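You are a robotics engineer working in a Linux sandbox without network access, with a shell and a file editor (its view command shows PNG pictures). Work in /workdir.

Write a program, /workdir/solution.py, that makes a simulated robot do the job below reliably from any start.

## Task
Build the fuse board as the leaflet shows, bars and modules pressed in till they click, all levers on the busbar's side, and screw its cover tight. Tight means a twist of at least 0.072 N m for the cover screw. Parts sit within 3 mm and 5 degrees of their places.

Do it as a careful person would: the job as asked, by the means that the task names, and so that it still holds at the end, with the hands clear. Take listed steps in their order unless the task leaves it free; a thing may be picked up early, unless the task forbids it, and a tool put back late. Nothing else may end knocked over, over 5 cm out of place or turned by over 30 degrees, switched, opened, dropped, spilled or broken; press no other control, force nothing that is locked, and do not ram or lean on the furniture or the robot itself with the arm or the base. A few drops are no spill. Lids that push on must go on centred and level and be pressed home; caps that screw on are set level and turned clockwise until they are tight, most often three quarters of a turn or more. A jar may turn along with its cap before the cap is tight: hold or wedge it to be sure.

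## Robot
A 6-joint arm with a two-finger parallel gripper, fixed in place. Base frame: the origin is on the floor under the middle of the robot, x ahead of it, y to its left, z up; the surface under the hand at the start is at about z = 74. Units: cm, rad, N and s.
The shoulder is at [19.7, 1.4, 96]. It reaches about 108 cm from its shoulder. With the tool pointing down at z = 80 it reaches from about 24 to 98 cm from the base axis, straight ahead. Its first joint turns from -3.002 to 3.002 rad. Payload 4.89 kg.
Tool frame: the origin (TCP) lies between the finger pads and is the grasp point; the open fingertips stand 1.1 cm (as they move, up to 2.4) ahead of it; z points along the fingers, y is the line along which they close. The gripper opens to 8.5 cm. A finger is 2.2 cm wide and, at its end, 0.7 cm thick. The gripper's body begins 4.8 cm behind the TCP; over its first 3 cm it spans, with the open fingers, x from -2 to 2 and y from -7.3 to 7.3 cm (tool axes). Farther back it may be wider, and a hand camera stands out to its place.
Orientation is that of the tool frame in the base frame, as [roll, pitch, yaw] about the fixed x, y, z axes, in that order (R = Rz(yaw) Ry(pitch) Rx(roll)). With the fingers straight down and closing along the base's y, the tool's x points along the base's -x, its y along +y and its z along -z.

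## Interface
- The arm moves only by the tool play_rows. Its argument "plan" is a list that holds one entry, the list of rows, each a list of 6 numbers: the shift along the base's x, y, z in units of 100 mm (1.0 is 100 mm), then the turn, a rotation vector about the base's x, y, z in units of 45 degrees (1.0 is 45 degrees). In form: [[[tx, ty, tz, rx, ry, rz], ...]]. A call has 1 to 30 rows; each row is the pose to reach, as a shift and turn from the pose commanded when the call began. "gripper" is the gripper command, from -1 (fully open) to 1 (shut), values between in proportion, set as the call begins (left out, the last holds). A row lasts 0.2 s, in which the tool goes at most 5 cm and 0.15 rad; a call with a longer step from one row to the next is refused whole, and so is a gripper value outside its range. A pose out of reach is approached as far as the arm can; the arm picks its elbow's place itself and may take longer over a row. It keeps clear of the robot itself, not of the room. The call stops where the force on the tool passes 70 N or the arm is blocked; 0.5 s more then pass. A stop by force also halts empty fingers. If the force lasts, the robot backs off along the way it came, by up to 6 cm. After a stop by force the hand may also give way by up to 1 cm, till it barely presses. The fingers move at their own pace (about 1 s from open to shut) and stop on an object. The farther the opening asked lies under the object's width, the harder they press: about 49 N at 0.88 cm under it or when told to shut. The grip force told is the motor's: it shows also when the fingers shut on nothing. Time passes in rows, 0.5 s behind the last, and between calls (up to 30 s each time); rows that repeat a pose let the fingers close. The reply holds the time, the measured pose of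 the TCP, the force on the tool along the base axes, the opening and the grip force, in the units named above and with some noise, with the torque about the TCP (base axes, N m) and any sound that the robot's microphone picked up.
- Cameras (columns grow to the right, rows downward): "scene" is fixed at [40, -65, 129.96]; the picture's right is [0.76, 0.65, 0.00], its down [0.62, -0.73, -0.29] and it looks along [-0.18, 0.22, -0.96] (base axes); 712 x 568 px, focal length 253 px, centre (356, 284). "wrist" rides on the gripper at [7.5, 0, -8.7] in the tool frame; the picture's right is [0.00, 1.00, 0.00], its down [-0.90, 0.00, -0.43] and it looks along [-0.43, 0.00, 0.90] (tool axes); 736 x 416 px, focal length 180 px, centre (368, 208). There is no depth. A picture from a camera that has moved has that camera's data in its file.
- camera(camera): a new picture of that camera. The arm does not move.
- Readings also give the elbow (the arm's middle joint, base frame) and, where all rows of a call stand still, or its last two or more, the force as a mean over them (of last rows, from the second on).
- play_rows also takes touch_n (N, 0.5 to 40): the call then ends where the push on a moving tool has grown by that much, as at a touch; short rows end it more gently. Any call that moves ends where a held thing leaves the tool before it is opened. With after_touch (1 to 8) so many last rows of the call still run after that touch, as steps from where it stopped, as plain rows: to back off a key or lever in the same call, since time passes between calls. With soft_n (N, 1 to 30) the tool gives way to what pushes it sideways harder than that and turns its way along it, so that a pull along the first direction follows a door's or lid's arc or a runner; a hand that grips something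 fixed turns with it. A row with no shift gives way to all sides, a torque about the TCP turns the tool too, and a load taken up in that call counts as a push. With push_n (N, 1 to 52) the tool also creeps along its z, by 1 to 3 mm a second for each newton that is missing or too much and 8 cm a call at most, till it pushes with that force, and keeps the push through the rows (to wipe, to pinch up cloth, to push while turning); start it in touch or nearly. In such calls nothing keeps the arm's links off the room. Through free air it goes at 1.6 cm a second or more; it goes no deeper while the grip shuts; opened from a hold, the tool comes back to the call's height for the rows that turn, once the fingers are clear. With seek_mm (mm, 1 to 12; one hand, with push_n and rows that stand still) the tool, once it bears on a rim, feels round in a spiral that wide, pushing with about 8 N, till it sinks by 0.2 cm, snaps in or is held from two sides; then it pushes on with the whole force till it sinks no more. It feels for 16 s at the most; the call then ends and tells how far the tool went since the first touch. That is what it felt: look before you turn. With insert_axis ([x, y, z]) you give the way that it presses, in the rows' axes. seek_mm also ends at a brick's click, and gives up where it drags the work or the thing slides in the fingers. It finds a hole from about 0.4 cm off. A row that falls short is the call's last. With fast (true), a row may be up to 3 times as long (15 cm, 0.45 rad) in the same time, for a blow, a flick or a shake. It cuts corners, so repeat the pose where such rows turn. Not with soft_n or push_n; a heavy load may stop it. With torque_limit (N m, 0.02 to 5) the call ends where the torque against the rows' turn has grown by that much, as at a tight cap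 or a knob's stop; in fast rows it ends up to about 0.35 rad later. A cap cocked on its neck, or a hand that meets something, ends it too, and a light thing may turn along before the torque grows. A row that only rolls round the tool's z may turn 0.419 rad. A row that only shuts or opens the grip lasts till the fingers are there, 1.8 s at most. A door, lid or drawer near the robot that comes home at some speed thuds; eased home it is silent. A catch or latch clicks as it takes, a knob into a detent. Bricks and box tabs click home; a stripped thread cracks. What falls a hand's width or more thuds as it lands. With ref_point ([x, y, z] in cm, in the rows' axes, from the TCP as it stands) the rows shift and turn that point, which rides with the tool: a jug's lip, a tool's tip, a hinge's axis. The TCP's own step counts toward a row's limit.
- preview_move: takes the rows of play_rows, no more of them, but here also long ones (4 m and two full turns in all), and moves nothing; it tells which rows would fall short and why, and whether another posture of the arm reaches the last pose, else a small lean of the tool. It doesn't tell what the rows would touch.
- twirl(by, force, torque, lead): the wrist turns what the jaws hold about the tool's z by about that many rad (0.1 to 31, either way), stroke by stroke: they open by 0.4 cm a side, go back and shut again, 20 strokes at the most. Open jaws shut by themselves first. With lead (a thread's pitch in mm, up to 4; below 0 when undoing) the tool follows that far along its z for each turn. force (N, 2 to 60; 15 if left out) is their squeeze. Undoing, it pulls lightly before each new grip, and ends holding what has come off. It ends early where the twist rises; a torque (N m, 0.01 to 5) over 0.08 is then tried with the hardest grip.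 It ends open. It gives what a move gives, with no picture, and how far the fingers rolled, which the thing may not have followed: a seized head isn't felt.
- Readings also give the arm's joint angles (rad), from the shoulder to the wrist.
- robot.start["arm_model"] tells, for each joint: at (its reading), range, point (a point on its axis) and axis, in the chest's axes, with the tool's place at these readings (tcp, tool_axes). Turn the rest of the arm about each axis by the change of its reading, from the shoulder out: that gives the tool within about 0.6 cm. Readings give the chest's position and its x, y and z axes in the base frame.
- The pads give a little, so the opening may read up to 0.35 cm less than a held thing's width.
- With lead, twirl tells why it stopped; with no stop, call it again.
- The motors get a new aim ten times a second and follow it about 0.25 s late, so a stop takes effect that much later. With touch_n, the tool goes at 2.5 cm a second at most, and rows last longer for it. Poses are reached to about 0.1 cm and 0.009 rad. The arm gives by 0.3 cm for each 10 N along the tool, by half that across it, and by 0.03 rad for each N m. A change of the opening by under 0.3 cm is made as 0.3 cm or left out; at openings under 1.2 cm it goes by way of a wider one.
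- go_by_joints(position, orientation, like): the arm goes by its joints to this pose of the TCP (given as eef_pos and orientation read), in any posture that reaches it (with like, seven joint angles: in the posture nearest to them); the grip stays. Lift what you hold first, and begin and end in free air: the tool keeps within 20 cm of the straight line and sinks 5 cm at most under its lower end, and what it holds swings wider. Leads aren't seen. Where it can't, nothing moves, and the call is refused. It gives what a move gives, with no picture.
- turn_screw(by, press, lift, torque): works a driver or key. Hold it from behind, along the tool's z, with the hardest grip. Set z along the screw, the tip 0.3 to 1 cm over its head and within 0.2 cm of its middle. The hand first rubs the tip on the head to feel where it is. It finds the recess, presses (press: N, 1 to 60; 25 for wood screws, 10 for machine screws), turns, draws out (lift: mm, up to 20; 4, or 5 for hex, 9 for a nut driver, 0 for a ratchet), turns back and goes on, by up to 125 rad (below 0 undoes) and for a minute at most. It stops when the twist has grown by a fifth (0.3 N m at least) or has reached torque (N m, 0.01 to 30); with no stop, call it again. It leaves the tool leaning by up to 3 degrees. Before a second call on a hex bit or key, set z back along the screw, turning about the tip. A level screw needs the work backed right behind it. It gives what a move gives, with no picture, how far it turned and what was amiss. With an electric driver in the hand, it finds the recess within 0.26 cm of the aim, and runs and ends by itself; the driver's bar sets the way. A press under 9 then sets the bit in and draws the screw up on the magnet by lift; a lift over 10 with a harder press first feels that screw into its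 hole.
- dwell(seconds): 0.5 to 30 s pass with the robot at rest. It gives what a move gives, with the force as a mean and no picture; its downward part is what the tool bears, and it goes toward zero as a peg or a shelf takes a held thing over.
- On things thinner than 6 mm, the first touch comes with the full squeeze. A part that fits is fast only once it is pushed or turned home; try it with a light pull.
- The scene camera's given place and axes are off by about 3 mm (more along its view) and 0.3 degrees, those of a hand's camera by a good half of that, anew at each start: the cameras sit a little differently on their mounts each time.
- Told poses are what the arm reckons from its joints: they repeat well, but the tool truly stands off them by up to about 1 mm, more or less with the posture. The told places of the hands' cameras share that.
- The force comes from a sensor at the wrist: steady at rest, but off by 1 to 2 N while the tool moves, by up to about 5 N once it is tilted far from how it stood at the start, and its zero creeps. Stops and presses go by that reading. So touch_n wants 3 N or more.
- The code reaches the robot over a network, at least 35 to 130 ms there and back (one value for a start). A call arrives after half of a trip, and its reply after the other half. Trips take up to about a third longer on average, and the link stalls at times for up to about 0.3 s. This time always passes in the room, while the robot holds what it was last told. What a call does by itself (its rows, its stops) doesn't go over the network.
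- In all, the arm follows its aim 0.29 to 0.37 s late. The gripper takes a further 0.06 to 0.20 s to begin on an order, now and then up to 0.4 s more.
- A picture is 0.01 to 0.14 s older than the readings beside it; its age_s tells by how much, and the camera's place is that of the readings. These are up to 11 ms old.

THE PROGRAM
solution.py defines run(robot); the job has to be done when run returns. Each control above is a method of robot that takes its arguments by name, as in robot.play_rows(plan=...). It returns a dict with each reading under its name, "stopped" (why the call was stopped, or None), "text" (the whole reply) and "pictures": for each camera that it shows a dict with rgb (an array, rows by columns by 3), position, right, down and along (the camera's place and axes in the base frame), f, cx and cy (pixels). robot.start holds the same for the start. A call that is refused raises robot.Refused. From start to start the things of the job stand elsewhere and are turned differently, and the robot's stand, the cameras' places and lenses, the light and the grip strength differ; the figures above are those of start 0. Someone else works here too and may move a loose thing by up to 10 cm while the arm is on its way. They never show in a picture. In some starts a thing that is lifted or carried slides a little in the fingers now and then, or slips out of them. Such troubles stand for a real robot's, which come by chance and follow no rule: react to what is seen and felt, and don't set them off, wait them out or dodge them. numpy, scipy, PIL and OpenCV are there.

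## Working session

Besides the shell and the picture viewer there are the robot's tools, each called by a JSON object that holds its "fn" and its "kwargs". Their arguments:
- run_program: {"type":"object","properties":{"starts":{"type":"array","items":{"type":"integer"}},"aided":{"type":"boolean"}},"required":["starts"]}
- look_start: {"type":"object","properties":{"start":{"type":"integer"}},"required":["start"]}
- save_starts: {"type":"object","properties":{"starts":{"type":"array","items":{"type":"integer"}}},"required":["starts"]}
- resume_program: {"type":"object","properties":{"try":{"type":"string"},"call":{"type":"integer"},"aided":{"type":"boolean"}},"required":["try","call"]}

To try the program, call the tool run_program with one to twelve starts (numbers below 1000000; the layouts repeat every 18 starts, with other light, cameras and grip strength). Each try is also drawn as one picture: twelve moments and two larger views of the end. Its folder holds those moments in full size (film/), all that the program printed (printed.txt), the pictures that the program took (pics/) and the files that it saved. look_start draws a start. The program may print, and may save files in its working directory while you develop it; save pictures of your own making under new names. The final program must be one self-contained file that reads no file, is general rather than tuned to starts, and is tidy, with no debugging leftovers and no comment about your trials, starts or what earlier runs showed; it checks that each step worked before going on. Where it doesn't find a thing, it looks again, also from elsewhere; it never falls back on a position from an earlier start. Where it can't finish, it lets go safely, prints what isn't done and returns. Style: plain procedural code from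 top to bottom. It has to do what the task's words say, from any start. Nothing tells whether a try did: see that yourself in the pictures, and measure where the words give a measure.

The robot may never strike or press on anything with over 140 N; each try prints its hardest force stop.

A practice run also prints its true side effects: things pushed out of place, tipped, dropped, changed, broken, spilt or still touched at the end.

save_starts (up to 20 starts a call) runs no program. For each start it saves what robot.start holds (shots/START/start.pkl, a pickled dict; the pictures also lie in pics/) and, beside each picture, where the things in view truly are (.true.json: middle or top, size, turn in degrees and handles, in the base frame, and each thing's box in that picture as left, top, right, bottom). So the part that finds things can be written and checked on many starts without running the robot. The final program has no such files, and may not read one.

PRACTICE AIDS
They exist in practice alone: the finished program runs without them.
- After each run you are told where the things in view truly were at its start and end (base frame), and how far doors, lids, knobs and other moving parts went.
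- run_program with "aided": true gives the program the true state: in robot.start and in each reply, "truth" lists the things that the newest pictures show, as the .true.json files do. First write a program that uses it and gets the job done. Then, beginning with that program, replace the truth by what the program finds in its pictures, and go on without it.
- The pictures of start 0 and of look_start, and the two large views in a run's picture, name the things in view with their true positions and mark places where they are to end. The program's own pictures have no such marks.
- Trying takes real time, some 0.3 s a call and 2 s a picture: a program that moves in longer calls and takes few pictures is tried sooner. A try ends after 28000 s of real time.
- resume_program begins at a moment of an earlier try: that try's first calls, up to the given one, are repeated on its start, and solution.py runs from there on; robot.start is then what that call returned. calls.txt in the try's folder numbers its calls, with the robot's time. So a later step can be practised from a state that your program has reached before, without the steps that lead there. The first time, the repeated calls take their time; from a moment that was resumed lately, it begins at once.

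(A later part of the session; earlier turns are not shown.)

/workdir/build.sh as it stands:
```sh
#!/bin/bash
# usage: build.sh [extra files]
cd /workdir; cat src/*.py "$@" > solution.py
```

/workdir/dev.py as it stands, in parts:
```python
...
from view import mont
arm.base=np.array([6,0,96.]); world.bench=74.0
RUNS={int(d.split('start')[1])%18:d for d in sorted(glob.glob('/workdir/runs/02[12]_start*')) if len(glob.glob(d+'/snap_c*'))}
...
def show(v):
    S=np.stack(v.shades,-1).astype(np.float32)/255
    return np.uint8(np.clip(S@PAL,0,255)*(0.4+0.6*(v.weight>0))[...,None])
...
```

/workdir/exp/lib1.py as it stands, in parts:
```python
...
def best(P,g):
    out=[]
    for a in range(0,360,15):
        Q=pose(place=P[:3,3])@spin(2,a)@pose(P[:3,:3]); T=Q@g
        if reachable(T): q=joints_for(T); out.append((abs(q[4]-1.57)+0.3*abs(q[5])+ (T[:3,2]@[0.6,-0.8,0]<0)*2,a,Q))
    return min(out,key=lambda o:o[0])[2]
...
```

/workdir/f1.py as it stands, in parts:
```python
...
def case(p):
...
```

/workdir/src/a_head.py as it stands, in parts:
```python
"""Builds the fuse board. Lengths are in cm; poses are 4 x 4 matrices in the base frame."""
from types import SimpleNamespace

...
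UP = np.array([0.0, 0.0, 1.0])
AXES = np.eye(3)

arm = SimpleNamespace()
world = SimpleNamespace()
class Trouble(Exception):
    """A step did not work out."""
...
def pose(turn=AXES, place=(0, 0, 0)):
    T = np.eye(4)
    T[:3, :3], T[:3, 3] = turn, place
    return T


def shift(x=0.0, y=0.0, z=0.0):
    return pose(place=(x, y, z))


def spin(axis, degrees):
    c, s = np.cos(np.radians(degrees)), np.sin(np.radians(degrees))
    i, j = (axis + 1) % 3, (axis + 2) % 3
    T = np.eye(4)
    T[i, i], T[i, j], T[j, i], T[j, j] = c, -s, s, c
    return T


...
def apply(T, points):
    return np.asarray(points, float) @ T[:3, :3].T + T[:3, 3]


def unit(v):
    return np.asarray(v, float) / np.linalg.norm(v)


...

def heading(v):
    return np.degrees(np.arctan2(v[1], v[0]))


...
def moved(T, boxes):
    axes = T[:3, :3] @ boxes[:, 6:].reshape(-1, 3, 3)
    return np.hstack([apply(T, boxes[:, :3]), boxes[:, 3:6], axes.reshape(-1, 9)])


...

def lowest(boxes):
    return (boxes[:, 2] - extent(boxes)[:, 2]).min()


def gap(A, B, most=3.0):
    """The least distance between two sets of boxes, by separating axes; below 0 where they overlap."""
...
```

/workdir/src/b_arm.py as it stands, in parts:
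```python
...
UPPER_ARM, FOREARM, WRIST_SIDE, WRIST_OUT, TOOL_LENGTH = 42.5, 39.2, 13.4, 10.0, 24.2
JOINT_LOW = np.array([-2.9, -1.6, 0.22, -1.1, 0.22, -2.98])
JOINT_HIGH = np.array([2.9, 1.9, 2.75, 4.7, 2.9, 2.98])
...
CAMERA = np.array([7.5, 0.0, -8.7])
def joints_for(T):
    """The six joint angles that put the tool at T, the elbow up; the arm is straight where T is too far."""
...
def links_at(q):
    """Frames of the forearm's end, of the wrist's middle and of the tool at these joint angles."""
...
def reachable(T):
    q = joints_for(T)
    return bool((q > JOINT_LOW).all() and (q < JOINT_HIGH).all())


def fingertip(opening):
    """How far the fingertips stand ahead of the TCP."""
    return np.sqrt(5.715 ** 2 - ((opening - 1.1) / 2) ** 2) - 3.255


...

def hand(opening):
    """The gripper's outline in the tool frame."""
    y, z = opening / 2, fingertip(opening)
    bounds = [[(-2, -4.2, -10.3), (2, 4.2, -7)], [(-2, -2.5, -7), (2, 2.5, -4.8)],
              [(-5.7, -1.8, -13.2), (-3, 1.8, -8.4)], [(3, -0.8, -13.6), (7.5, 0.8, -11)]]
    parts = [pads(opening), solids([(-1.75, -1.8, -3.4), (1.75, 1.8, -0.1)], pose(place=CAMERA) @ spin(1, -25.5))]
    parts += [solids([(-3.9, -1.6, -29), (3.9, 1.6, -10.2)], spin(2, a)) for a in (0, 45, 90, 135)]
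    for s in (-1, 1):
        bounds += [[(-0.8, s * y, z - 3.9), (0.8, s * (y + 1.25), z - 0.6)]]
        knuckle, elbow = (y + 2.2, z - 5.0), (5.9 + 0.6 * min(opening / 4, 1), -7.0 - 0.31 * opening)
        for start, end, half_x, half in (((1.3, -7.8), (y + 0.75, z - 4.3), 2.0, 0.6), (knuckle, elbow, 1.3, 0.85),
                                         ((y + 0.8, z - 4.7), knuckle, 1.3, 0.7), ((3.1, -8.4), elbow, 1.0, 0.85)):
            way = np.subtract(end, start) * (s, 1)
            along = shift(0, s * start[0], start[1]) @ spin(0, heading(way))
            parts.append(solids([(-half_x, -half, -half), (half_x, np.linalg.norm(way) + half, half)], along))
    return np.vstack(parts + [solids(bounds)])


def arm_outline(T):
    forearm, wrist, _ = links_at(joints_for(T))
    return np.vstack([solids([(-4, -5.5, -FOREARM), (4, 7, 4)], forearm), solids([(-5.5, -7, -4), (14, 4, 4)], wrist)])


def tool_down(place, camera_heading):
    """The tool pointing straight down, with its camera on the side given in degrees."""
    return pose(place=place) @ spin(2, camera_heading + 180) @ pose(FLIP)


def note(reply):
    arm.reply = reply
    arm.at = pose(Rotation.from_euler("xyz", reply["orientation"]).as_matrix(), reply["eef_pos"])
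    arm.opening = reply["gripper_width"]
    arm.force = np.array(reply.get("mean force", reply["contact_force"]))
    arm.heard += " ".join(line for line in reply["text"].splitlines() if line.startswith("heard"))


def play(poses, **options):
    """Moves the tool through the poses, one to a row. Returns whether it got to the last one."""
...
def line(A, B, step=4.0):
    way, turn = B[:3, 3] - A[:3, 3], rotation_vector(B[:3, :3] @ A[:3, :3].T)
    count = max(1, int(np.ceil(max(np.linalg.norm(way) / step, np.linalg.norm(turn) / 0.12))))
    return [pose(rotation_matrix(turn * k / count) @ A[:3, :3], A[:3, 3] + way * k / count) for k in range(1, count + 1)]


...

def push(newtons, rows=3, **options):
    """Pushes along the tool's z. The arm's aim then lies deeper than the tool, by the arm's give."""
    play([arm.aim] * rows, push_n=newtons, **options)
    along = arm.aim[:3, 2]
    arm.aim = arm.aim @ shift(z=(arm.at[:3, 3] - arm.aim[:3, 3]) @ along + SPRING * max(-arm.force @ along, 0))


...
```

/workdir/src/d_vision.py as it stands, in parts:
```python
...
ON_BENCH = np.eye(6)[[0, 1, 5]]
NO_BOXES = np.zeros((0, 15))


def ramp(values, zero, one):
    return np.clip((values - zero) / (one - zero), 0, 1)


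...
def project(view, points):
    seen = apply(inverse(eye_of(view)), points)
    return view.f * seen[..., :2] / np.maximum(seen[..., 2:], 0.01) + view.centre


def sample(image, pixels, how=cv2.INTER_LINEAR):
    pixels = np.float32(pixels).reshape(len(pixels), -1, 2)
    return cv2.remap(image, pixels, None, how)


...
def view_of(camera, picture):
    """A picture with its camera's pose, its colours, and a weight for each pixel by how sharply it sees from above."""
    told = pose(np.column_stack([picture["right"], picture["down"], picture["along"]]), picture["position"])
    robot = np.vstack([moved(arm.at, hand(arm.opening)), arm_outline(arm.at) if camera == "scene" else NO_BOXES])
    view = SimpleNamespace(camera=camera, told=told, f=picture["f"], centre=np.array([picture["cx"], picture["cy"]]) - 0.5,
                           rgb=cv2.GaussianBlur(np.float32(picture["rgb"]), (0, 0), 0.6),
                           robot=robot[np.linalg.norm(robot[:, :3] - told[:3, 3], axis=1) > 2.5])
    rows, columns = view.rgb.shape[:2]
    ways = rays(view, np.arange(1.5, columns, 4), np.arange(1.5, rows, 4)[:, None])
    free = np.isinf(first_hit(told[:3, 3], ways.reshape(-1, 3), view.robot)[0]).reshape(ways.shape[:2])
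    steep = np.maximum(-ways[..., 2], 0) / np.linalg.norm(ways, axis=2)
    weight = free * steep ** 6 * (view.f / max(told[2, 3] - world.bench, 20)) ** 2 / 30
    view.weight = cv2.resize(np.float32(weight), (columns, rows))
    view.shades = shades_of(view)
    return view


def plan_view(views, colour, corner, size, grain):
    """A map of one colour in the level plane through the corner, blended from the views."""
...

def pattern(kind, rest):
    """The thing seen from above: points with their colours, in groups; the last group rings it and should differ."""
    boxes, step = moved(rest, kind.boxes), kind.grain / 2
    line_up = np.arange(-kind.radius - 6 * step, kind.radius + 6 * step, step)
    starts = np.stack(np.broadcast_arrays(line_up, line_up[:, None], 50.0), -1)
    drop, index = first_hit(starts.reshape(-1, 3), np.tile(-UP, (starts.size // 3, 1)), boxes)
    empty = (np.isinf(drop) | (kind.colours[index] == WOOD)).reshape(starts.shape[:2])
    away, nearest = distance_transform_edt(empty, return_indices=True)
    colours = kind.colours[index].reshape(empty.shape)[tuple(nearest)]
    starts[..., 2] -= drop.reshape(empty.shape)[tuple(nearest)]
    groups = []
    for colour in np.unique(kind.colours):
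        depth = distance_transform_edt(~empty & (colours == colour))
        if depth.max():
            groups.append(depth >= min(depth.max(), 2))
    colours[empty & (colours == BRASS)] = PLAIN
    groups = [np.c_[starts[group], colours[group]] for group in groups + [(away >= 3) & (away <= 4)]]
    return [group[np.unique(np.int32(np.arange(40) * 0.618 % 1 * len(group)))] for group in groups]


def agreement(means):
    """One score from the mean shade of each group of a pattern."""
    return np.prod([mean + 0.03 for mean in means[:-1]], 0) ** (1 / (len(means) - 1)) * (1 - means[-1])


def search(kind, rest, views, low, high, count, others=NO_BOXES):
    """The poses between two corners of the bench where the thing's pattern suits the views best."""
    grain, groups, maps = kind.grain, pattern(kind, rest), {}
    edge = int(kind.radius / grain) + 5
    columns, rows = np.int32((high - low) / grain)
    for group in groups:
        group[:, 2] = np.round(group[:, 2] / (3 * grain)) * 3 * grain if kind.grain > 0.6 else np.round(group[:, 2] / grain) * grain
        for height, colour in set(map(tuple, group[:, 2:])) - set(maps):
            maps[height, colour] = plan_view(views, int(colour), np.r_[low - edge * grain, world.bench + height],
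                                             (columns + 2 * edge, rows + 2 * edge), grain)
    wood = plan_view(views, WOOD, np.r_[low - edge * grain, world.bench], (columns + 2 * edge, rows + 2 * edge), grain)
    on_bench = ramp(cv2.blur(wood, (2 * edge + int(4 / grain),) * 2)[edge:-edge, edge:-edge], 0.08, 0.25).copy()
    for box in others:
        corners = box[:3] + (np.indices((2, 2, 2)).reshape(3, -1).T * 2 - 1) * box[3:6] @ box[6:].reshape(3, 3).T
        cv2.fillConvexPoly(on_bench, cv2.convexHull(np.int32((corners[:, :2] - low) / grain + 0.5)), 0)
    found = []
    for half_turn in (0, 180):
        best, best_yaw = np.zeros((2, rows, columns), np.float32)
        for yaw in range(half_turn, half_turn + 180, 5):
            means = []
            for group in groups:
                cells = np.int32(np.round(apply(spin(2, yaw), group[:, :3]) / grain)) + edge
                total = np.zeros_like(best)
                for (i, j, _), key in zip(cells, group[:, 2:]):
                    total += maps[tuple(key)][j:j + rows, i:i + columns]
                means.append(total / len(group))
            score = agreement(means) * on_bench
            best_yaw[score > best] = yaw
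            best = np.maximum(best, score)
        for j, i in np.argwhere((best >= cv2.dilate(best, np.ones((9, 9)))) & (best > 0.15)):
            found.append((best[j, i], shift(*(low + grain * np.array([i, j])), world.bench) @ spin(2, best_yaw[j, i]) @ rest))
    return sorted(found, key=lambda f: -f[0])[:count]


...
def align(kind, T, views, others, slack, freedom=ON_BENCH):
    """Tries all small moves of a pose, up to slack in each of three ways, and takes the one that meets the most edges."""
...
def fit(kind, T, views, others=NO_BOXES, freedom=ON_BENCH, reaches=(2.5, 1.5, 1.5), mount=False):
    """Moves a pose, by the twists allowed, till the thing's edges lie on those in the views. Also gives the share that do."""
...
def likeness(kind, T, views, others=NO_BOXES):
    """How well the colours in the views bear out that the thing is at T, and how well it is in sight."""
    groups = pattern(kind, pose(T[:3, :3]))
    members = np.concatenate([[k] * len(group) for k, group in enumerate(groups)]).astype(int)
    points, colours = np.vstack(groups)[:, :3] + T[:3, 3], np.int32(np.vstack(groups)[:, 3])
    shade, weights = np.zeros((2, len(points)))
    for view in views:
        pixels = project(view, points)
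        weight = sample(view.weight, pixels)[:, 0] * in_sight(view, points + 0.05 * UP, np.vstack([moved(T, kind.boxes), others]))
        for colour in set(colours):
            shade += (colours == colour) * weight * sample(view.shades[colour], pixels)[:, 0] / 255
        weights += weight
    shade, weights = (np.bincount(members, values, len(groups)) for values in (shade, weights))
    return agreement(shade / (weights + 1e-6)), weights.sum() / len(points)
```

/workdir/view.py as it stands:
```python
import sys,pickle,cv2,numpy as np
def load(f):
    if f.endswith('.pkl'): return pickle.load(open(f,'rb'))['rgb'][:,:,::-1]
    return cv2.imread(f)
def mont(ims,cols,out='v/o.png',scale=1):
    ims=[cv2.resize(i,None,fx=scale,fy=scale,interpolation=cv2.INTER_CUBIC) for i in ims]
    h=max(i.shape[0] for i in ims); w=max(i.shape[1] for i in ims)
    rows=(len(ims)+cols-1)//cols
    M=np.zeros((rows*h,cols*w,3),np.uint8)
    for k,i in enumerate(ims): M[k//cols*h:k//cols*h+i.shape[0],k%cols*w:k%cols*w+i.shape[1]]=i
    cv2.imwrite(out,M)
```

View /workdir/v/o.png

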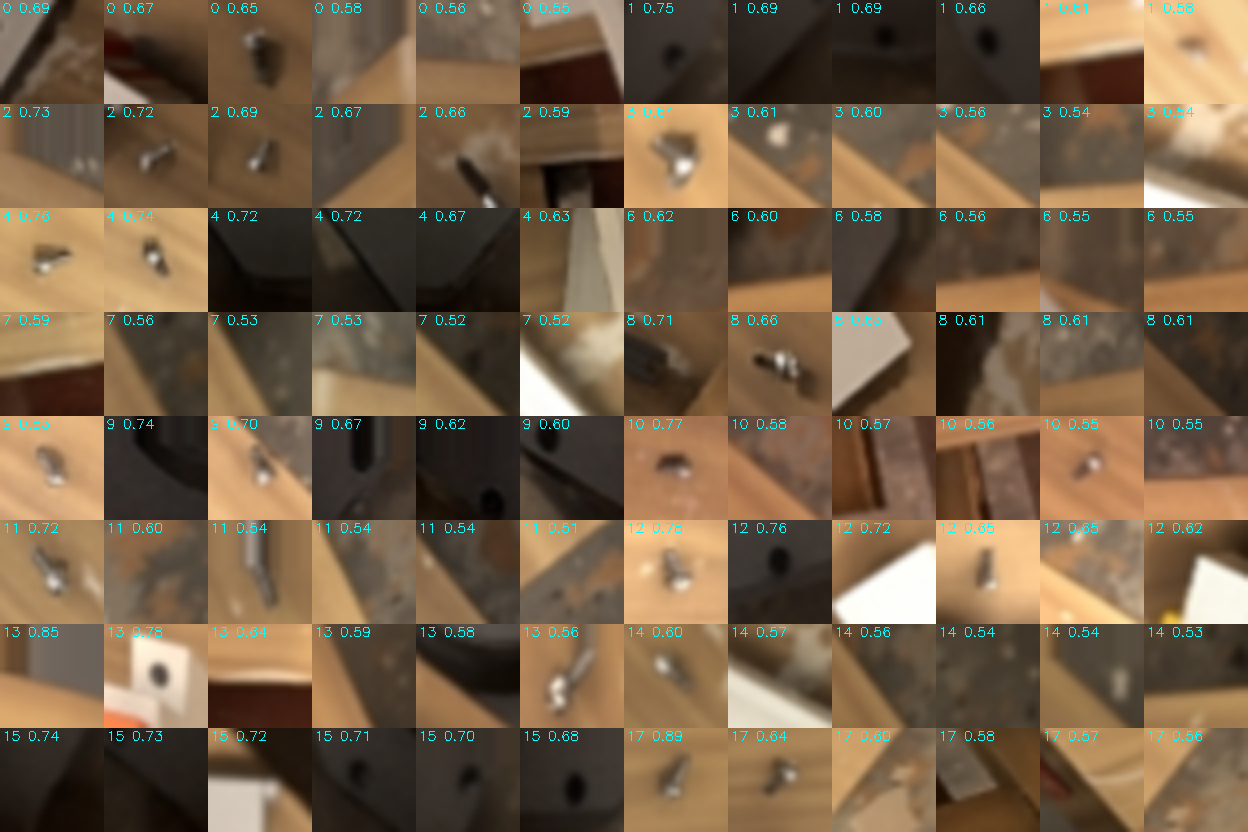

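```bash
cd /workdir && python3 - <<'E'
s=open('/workdir/src/d_vision.py').read()
s=s.replace("colours[empty & (colours == BRASS)] = PLAIN","colours[empty & np.isin(colours, (BRASS, STEEL, DARK))] = PLAIN")
s=s.replace("NO_BOXES = np.zeros((0, 15))\n","")
s=s.replace("""    wood = plan_view(views, WOOD, np.r_[low - edge * grain, world.bench], (columns + 2 * edge, rows + 2 * edge), grain)
    on_bench = ramp(cv2.blur(wood, (2 * edge + int(4 / grain),) * 2)[edge:-edge, edge:-edge], 0.08, 0.25).copy()
    for box in others:
        corners = box[:3] + (np.indices((2, 2, 2)).reshape(3, -1).T * 2 - 1) * box[3:6] @ box[6:].reshape(3, 3).T
        cv2.fillConvexPoly(on_bench, cv2.convexHull(np.int32((corners[:, :2] - low) / grain + 0.5)), 0)
""","""    free = cv2.dilate(footprints([world.outline], low, (columns, rows), grain), np.ones((3, 3)), iterations=int(1 / grain))
    free &= ~footprints(corners_of(others[others[:, 2] < world.bench + 8]), low, (columns, rows), grain)
""")
s=s.replace("score = agreement(means) * on_bench","score = agreement(means) * free")
s=s.replace("""def pattern(kind, rest):""","""def footprints(shapes, low, size, grain):
    \"\"\"A map from the corner low on, with 1 under each set of points.\"\"\"
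    marks = np.zeros(size[::-1], np.uint8)
    for points in shapes:
        cv2.fillConvexPoly(marks, cv2.convexHull(np.int32(np.round((points[:, :2] - low) / grain))), 1)
    return marks


def pattern(kind, rest):""")
s=s.replace("np.round(group[:, 2] / (3 * grain)) * 3 * grain if kind.grain > 0.6 else np.round(group[:, 2] / grain) * grain","np.round(group[:, 2] / grain) * grain")
s=s.replace("def search(kind, rest, views, low, high, count, others=NO_BOXES):","def search(kind, rest, views, low, high, count, others):")
s=s.replace("""            found.append((best[j, i], shift""","""            found.append((best[j, i], shift""").replace("    return sorted(found, key=lambda f: -f[0])[:count]","    return [T for _, T in sorted(found, key=lambda f: -f[0])[:count]]")
s=s.replace('''"""How well the colours in the views bear out that the thing is at T, and how well it is in sight."""''','''"""How well the colours in the views bear out that the thing is at T."""''').replace("    return agreement(shade / (weights + 1e-6)), weights.sum() / len(points)","    return agreement(shade / (weights + 1e-6))")
s=s.replace("ways.reshape(-1, 3), view.robot)[0])","ways.reshape(-1, 3), np.vstack([view.robot, moved(arm.at, arm.load)]))[0])")
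open('/workdir/src/d_vision.py','w').write(s)

s=open('/workdir/src/a_head.py').read()
s=s.replace("AXES = np.eye(3)\n","AXES = np.eye(3)\nNO_BOXES = np.zeros((0, 15))\n")
s=s.replace("from types import","from functools import lru_cache\nfrom types import")
s=s.replace('''def lowest(boxes):''','''def corners_of(boxes):
    signs = np.indices((2, 2, 2)).reshape(3, -1).T * 2 - 1
    return boxes[:, None, :3] + signs * boxes[:, None, 3:6] @ boxes[:, 6:].reshape(-1, 3, 3).transpose(0, 2, 1)


def lowest(boxes):''')
s=s.replace('''def heading(v):''','''def distance(A, B):
    return np.linalg.norm(A[:3, 3] - B[:3, 3])


def raised(T, height):
    return shift(z=height) @ T


def swung(T, centre, degrees):
    """T turned about the upright line through the centre."""
    return pose(place=centre) @ spin(2, degrees) @ pose(place=-centre) @ T


def heading(v):''')
open('/workdir/src/a_head.py','w').write(s)

s=open('/workdir/src/b_arm.py').read()
s=s.replace("JOINT_LOW = np.array([-2.9,","JOINT_LOW = np.array([-1.84,")
s=s.replace("def hand(opening):","@lru_cache(maxsize=200)\ndef hand(opening):")
s=s.replace('''def fingertip(''','''def strain(T):
    """Grows as the joints near their limits and as the tool leans."""
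    q = joints_for(T)
    return np.exp(-3 * np.minimum(q - JOINT_LOW, JOINT_HIGH - q)).sum() + 1 + T[2, 2]


def fingertip(''')
i=s.index('def push(')
s=s[:i].rstrip()+'''


def rise_needed(T, outline):
    """How far the tool has to go up from T for the outline, given in its frame, and the wrist to pass over everything."""
    return max(0.0, world.bench + world.headroom - min(lowest(moved(T, outline)), lowest(arm_outline(T))))


def route(A, B):
    """Poses from A up over everything, across by the joints, and down to B."""
    outline = np.vstack([hand(arm.opening), arm.load])

    def above(T):
        return raised(T, rise_needed(T, outline))

    def inside(T):
        for _ in range(20):
            if joints_for(T)[2] > JOINT_LOW[2] and gap(np.vstack([moved(T, outline), arm_outline(T)]), world.tall) >= 3:
                break
            T = shift(*1.5 * unit((arm.base - T[:3, 3]) * (1, 1, 0))) @ T
        return T

    start, end = joints_for(above(A)), joints_for(above(B))
    count = int(np.ceil(abs(end - start).max() / 0.1))
    corners = [inside(above(links_at(start + (end - start) * k / count)[2])) for k in range(1, count)]
    poses = []
    for corner in [above(A), above(A)] + corners + [above(B), above(B), B]:
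        poses += line(poses[-1] if poses else A, corner)
    return poses


def travel(T):
    """Takes the tool and its load to T by way of free air."""
    if not play(route(arm.aim, T)):
        raise Trouble("the arm was stopped on its way: " + str(arm.reply["stopped"] or "out of reach"))
    arm.aim = arm.at
'''
open('/workdir/src/b_arm.py','w').write(s)
E
cat > src/e_world.py <<'E'


# ---------------------------------------------------------------- finding things

STOCK = [(CASE, 1), (LEAFLET, 1), (COVER, 1), (DRIVER, 1), (MAIN_SWITCH, 1), (LEAKAGE_SWITCH, 1), (EARTH_BAR, 1), (NEUTRAL_BAR, 1),
         (GREEN_BREAKER, 2), (BLUE_BREAKER, 2), (ORANGE_BREAKER, 2), (BUSBAR, 1), (BLANK, 1), (ENTRY, 2), (SCREW_STAND, 1), (SCREW, 2)]
SURE = 0.2


def obstacles(*but):
    """The room that the things take, but for those named."""
    return np.vstack([NO_BOXES] + [moved(t.pose, t.kind.bulk) for t in world.things if not any(t is b for b in but)])


def middle_of(thing):
    return apply(thing.pose, thing.kind.middle)


def look(camera="wrist"):
    return view_of(camera, arm.robot.camera(camera=camera)["pictures"][camera])


def vantage(place, away, lean, side, roll):
    """The tool pose whose camera is so far from the place, leaning from over it to a side counted from the robot's."""
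    return (pose(place=place) @ spin(2, heading(arm.base - place) + side) @ spin(1, lean) @ spin(2, roll - side)
            @ tool_down((0, 0, 0), 0) @ shift(*(-CAMERA - (0, 0, away))))


def look_from(choices):
    """A view from the first of these tool poses that is free; None if there is none."""
    boxes, outline = obstacles(arm.held), np.vstack([hand(arm.opening), arm.load])
    for T in choices:
        high = raised(T, rise_needed(T, outline))
        if reachable(T) and reachable(high) and gap(np.vstack([moved(T, outline), moved(high, outline), arm_outline(T)]), boxes) > 1.5:
            travel(T)
            return look()
    return None


def look_at(place, away, rolls=(0, 60, -60, 120, -120)):
    return look_from(vantage(place, away + more, lean, 0, roll) for lean in (0, 12, 24, 36) for more in (0, 5) for roll in rolls)


def bench_outline(views):
    """The corners of the largest stretch of wood within reach."""
    low, cells = np.array([-20.0, -130.0]), (150, 260)
    x, y = np.meshgrid(np.arange(cells[0]) + low[0], np.arange(cells[1]) + low[1])
    wood = (cv2.blur(plan_view(views, WOOD, np.r_[low, world.bench], cells, 1.0), (3, 3)) > 0.6) & (np.hypot(x - arm.base[0], y) < 120)
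    count, labels = cv2.connectedComponents(cv2.morphologyEx(np.uint8(wood), cv2.MORPH_OPEN, np.ones((2, 2))))
    if count == 1:
        return np.float32([low, low + (cells[0], 0), low + cells, low + (0, cells[1])])
    sizes = np.bincount(labels.ravel())[1:]
    main = labels == 1 + sizes.argmax()
    near = cv2.dilate(np.uint8(main), np.ones((5, 5))) > 0
    bench = np.isin(labels, [k for k in np.unique(labels[near]) if k and sizes[k - 1] > 60])
    return cv2.boxPoints(cv2.minAreaRect(np.float32(np.c_[x[bench], y[bench]])))


def sweep(radius, away=34):
    """Looks down on the bench from places along an arc about the robot."""
    places = [np.r_[arm.base[:2] + radius * spin(2, a)[:2, 0], world.bench] for a in np.arange(-90, 90, np.degrees(away * 0.62 / radius))]
    while True:
        world.outline = bench_outline(world.views)
        open_places = [p for p in places if cv2.pointPolygonTest(world.outline, tuple(p[:2]), True) > -6]
        if not open_places:
            return
        place = min(open_places, key=lambda p: np.linalg.norm(p - arm.at[:3, 3]))
        places = [p for p in places if p is not place]
        world.views += filter(None, [look_at(place, away)])


def find(kind, views, low, high, others, count=1):
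    """Up to so many poses at which the views show a thing of this kind, each with its score, the best first."""
    rated, found = [], []
    for rest in kind.rests:
        for T in search(kind, rest, views, low, high, 4 + 3 * count, others):
            sharpest = sorted(views, key=lambda v: -sample(v.weight, project(v, apply(T, [kind.middle])))[0, 0])[:4]
            T, share = fit(kind, align(kind, T, sharpest, others, 2.5 * kind.grain), sharpest, others)
            rated.append((share * likeness(kind, T, views, others), T))
    for score, T in sorted(rated, key=lambda r: -r[0]):
        if len(found) < count and score > 0.05 and gap(moved(T, kind.bulk), others) > -0.3:
            found.append((score, T))
            others = np.vstack([others, moved(T, kind.bulk)])
    return found


def take_stock(stock):
    """Adds the things of these kinds that the survey's views show."""
    for kind, count in stock:
        for _, T in find(kind, world.views, world.outline.min(0) - 3, world.outline.max(0) + 3, obstacles(), count):
            world.things.append(SimpleNamespace(kind=kind, pose=T))
    world.tall = np.vstack([NO_BOXES] + [moved(t.pose, t.kind.bulk) for t in world.things if t.kind is LEAFLET])


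def calibrate(case):
    """Finds how the hand's camera sits on its mount, and the bench's height, from views of the case all round."""
    place = middle_of(case)
    views = [look_from(vantage(place, 24 + more, lean, side, roll + turn) for more in (0, 6) for turn in (0, 25, -25))
             for lean, side, roll in ((0, 0, 0), (30, 0, 80), (28, -90, 140), (28, 90, -80), (15, 0, -140))]
    views = [view for view in views if view]
    found = find(CASE, views, place[:2] - 14, place[:2] + 14, NO_BOXES) if len(views) > 1 else []
    if not found:
        raise Trouble("the case was not seen well enough")
    T, reaches = align(CASE, found[0][1], views, NO_BOXES, 0.5), (4, 3, 2, 1.5, 1.5, 1.5)
    T, _ = fit(CASE, T, views, freedom=np.eye(6)[[0, 1, 2, 5]], reaches=reaches, mount=True)
    if abs(T[2, 3] - world.bench) > 0.3:
        world.bench = T[2, 3]
    T[2, 3] = world.bench
    case.pose, _ = fit(CASE, T, views, reaches=reaches[2:], mount=True)


def survey():
    """Looks the bench over, and lists what is on it."""
    for radius in (56, 42, 68):
        sweep(radius)
        world.things = []
        take_stock(STOCK[:2])
        if len(world.things) == 2:
            break
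    else:
        raise Trouble("the case and the leaflet were not found")
    world.case = world.things[0]
    calibrate(world.case)
    sweep(82)
    world.things = [world.case]
    take_stock(STOCK[1:])
    world.headroom = 12.0


def refit(thing, view, slack=0.5):
    """Corrects a thing's pose from one view. Returns whether the view bore it out."""
    others = np.vstack([obstacles(thing, arm.held), moved(arm.at, arm.load)])
    T, share = fit(thing.kind, align(thing.kind, thing.pose, [view], others, slack), [view], others)
    if share > 0.36:
        thing.pose = T
    return share > 0.36


def locate(thing):
    """Makes sure of a thing's pose by a close look. If it isn't there, looks around it, then all over the bench."""
    for around_it, away in ((3, 0), (15, 32), (150, 34), (150, 22)):
        others, place = obstacles(thing, arm.held), middle_of(thing)
        if around_it > 15:
            world.views = [look("scene")]
            outline = world.outline
            for radius in np.arange(46, 95, 0.6 * away):
                sweep(radius, away)
            views, world.outline = world.views, outline
        elif away:
            views = [look_at(np.r_[place[:2], world.bench], away, rolls) for rolls in ((-70, -30, 0), (70, 30, 0))]
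        for _ in range(3 if away else 0):
            low, high = np.maximum(place[:2] - around_it, world.outline.min(0) - 3), np.minimum(place[:2] + around_it, world.outline.max(0) + 3)
            found = find(thing.kind, [view for view in views if view], low, high, others)
            if not found:
                break
            if confirm(thing, found[0][1]):
                return
            others = np.vstack([others, moved(found[0][1], thing.kind.bulk)])
        if not away and confirm(thing, thing.pose):
            return
    raise Trouble(f"the {thing.kind.name} was not found")


def confirm(thing, T):
    """Looks closely at where a thing is thought to be. Returns whether it is there."""
    kind, place = thing.kind, apply(T, thing.kind.middle)
    view = look_at(place, 15 + kind.radius)
    found = find(kind, [view], place[:2] - 3, place[:2] + 3, obstacles(thing, arm.held)) if view else []
    if found and found[0][0] > SURE:
        thing.pose = found[0][1]
    return bool(found) and found[0][0] > SURE
E
cat > src/z_run.py <<'E'


def begin(robot):
    arm.robot, arm.heard, arm.held, arm.load = robot, "", None, NO_BOXES
    arm.base = np.array(robot.start["chest position"]) + 6 * np.array(robot.start["chest axes"][0])
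    note(robot.start)
    arm.aim = arm.at
    world.bench, world.headroom, world.tall, world.things = 74.0, 20.0, NO_BOXES, []
    world.mount = {"wrist": np.eye(4), "scene": np.eye(4)}
    world.tints = {"wrist": [], "scene": []}
    world.views = [view_of(camera, picture) for camera, picture in robot.start["pictures"].items()]
    swing = np.degrees(-1.5 - joints_for(arm.at)[0])
    if swing > 0:
        play([swung(arm.aim, arm.base, a) for a in np.linspace(0, swing, int(swing / 3) + 2)[1:]])
E
cat > exp/trace.py <<'E'


import pickle, time, traceback
LOG = SimpleNamespace(n=0, truth=None)
_look = look
def look(camera="wrist"):
    r = arm.robot.camera(camera=camera); p = r["pictures"][camera]; LOG.n += 1; LOG.truth = r.get('truth')
    d = {k: v for k, v in p.items() if k != 'rgb'}
    d.update(png=cv2.imencode('.png', p['rgb'])[1], cam=camera, at=arm.at, opening=arm.opening, load=arm.load, mount=world.mount['wrist'], truth=r.get('truth'),
             tints=world.tints, things=[(t.kind.name, t.pose) for t in world.things], held=getattr(arm, 'grip', None) is not None and arm.held is not None and (arm.held.kind.name, arm.grip))
    pickle.dump(d, open(f'view_{LOG.n:03d}.pkl', 'wb'))
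    return view_of(camera, p)
def fmt(T): return f"{T[:3,3].round(2)} yaw {heading(T[:3,0]):.1f}"
E
cat > exp/r1.py <<'E'
def run(robot):
    begin(robot); pickle.dump(robot.start,open('start.pkl','wb')); t=time.time()
    survey(); print('survey',LOG.n,round(time.time()-t),'s; robot',arm.reply['t'],'bench',world.bench,world.mount['wrist'][:3,3].round(2))
    pickle.dump(dict(things=[(t.kind.name,t.pose) for t in world.things],outline=world.outline,mount=world.mount['wrist'],tints=world.tints,bench=world.bench),open('world.pkl','wb'))
    tr=robot.start['truth']; bad=[]
    for q in tr:
        e=min([np.linalg.norm(middle_of(t)-q['centre']) for t in world.things if t.kind.name in q['name']]+[99])
        if e>.25: bad.append((q['name'],round(e,1)))
    print(len(world.things),bad)
    for th in world.things:
        if th.kind is SCREW: print('screw',middle_of(th).round(1),confirm(th,th.pose),LOG.n)
E
sed -i 's/^arm.base=np.array(\[6,0,96.\]); world.bench=74.0/arm.base=np.array([6,0,96.]); world.bench=74.0; arm.load=NO_BOXES; arm.held=None/' dev.py; ./build.sh exp/trace.py exp/r1.py && python3 -c "import solution" && echo ok
```

```text
ok
```

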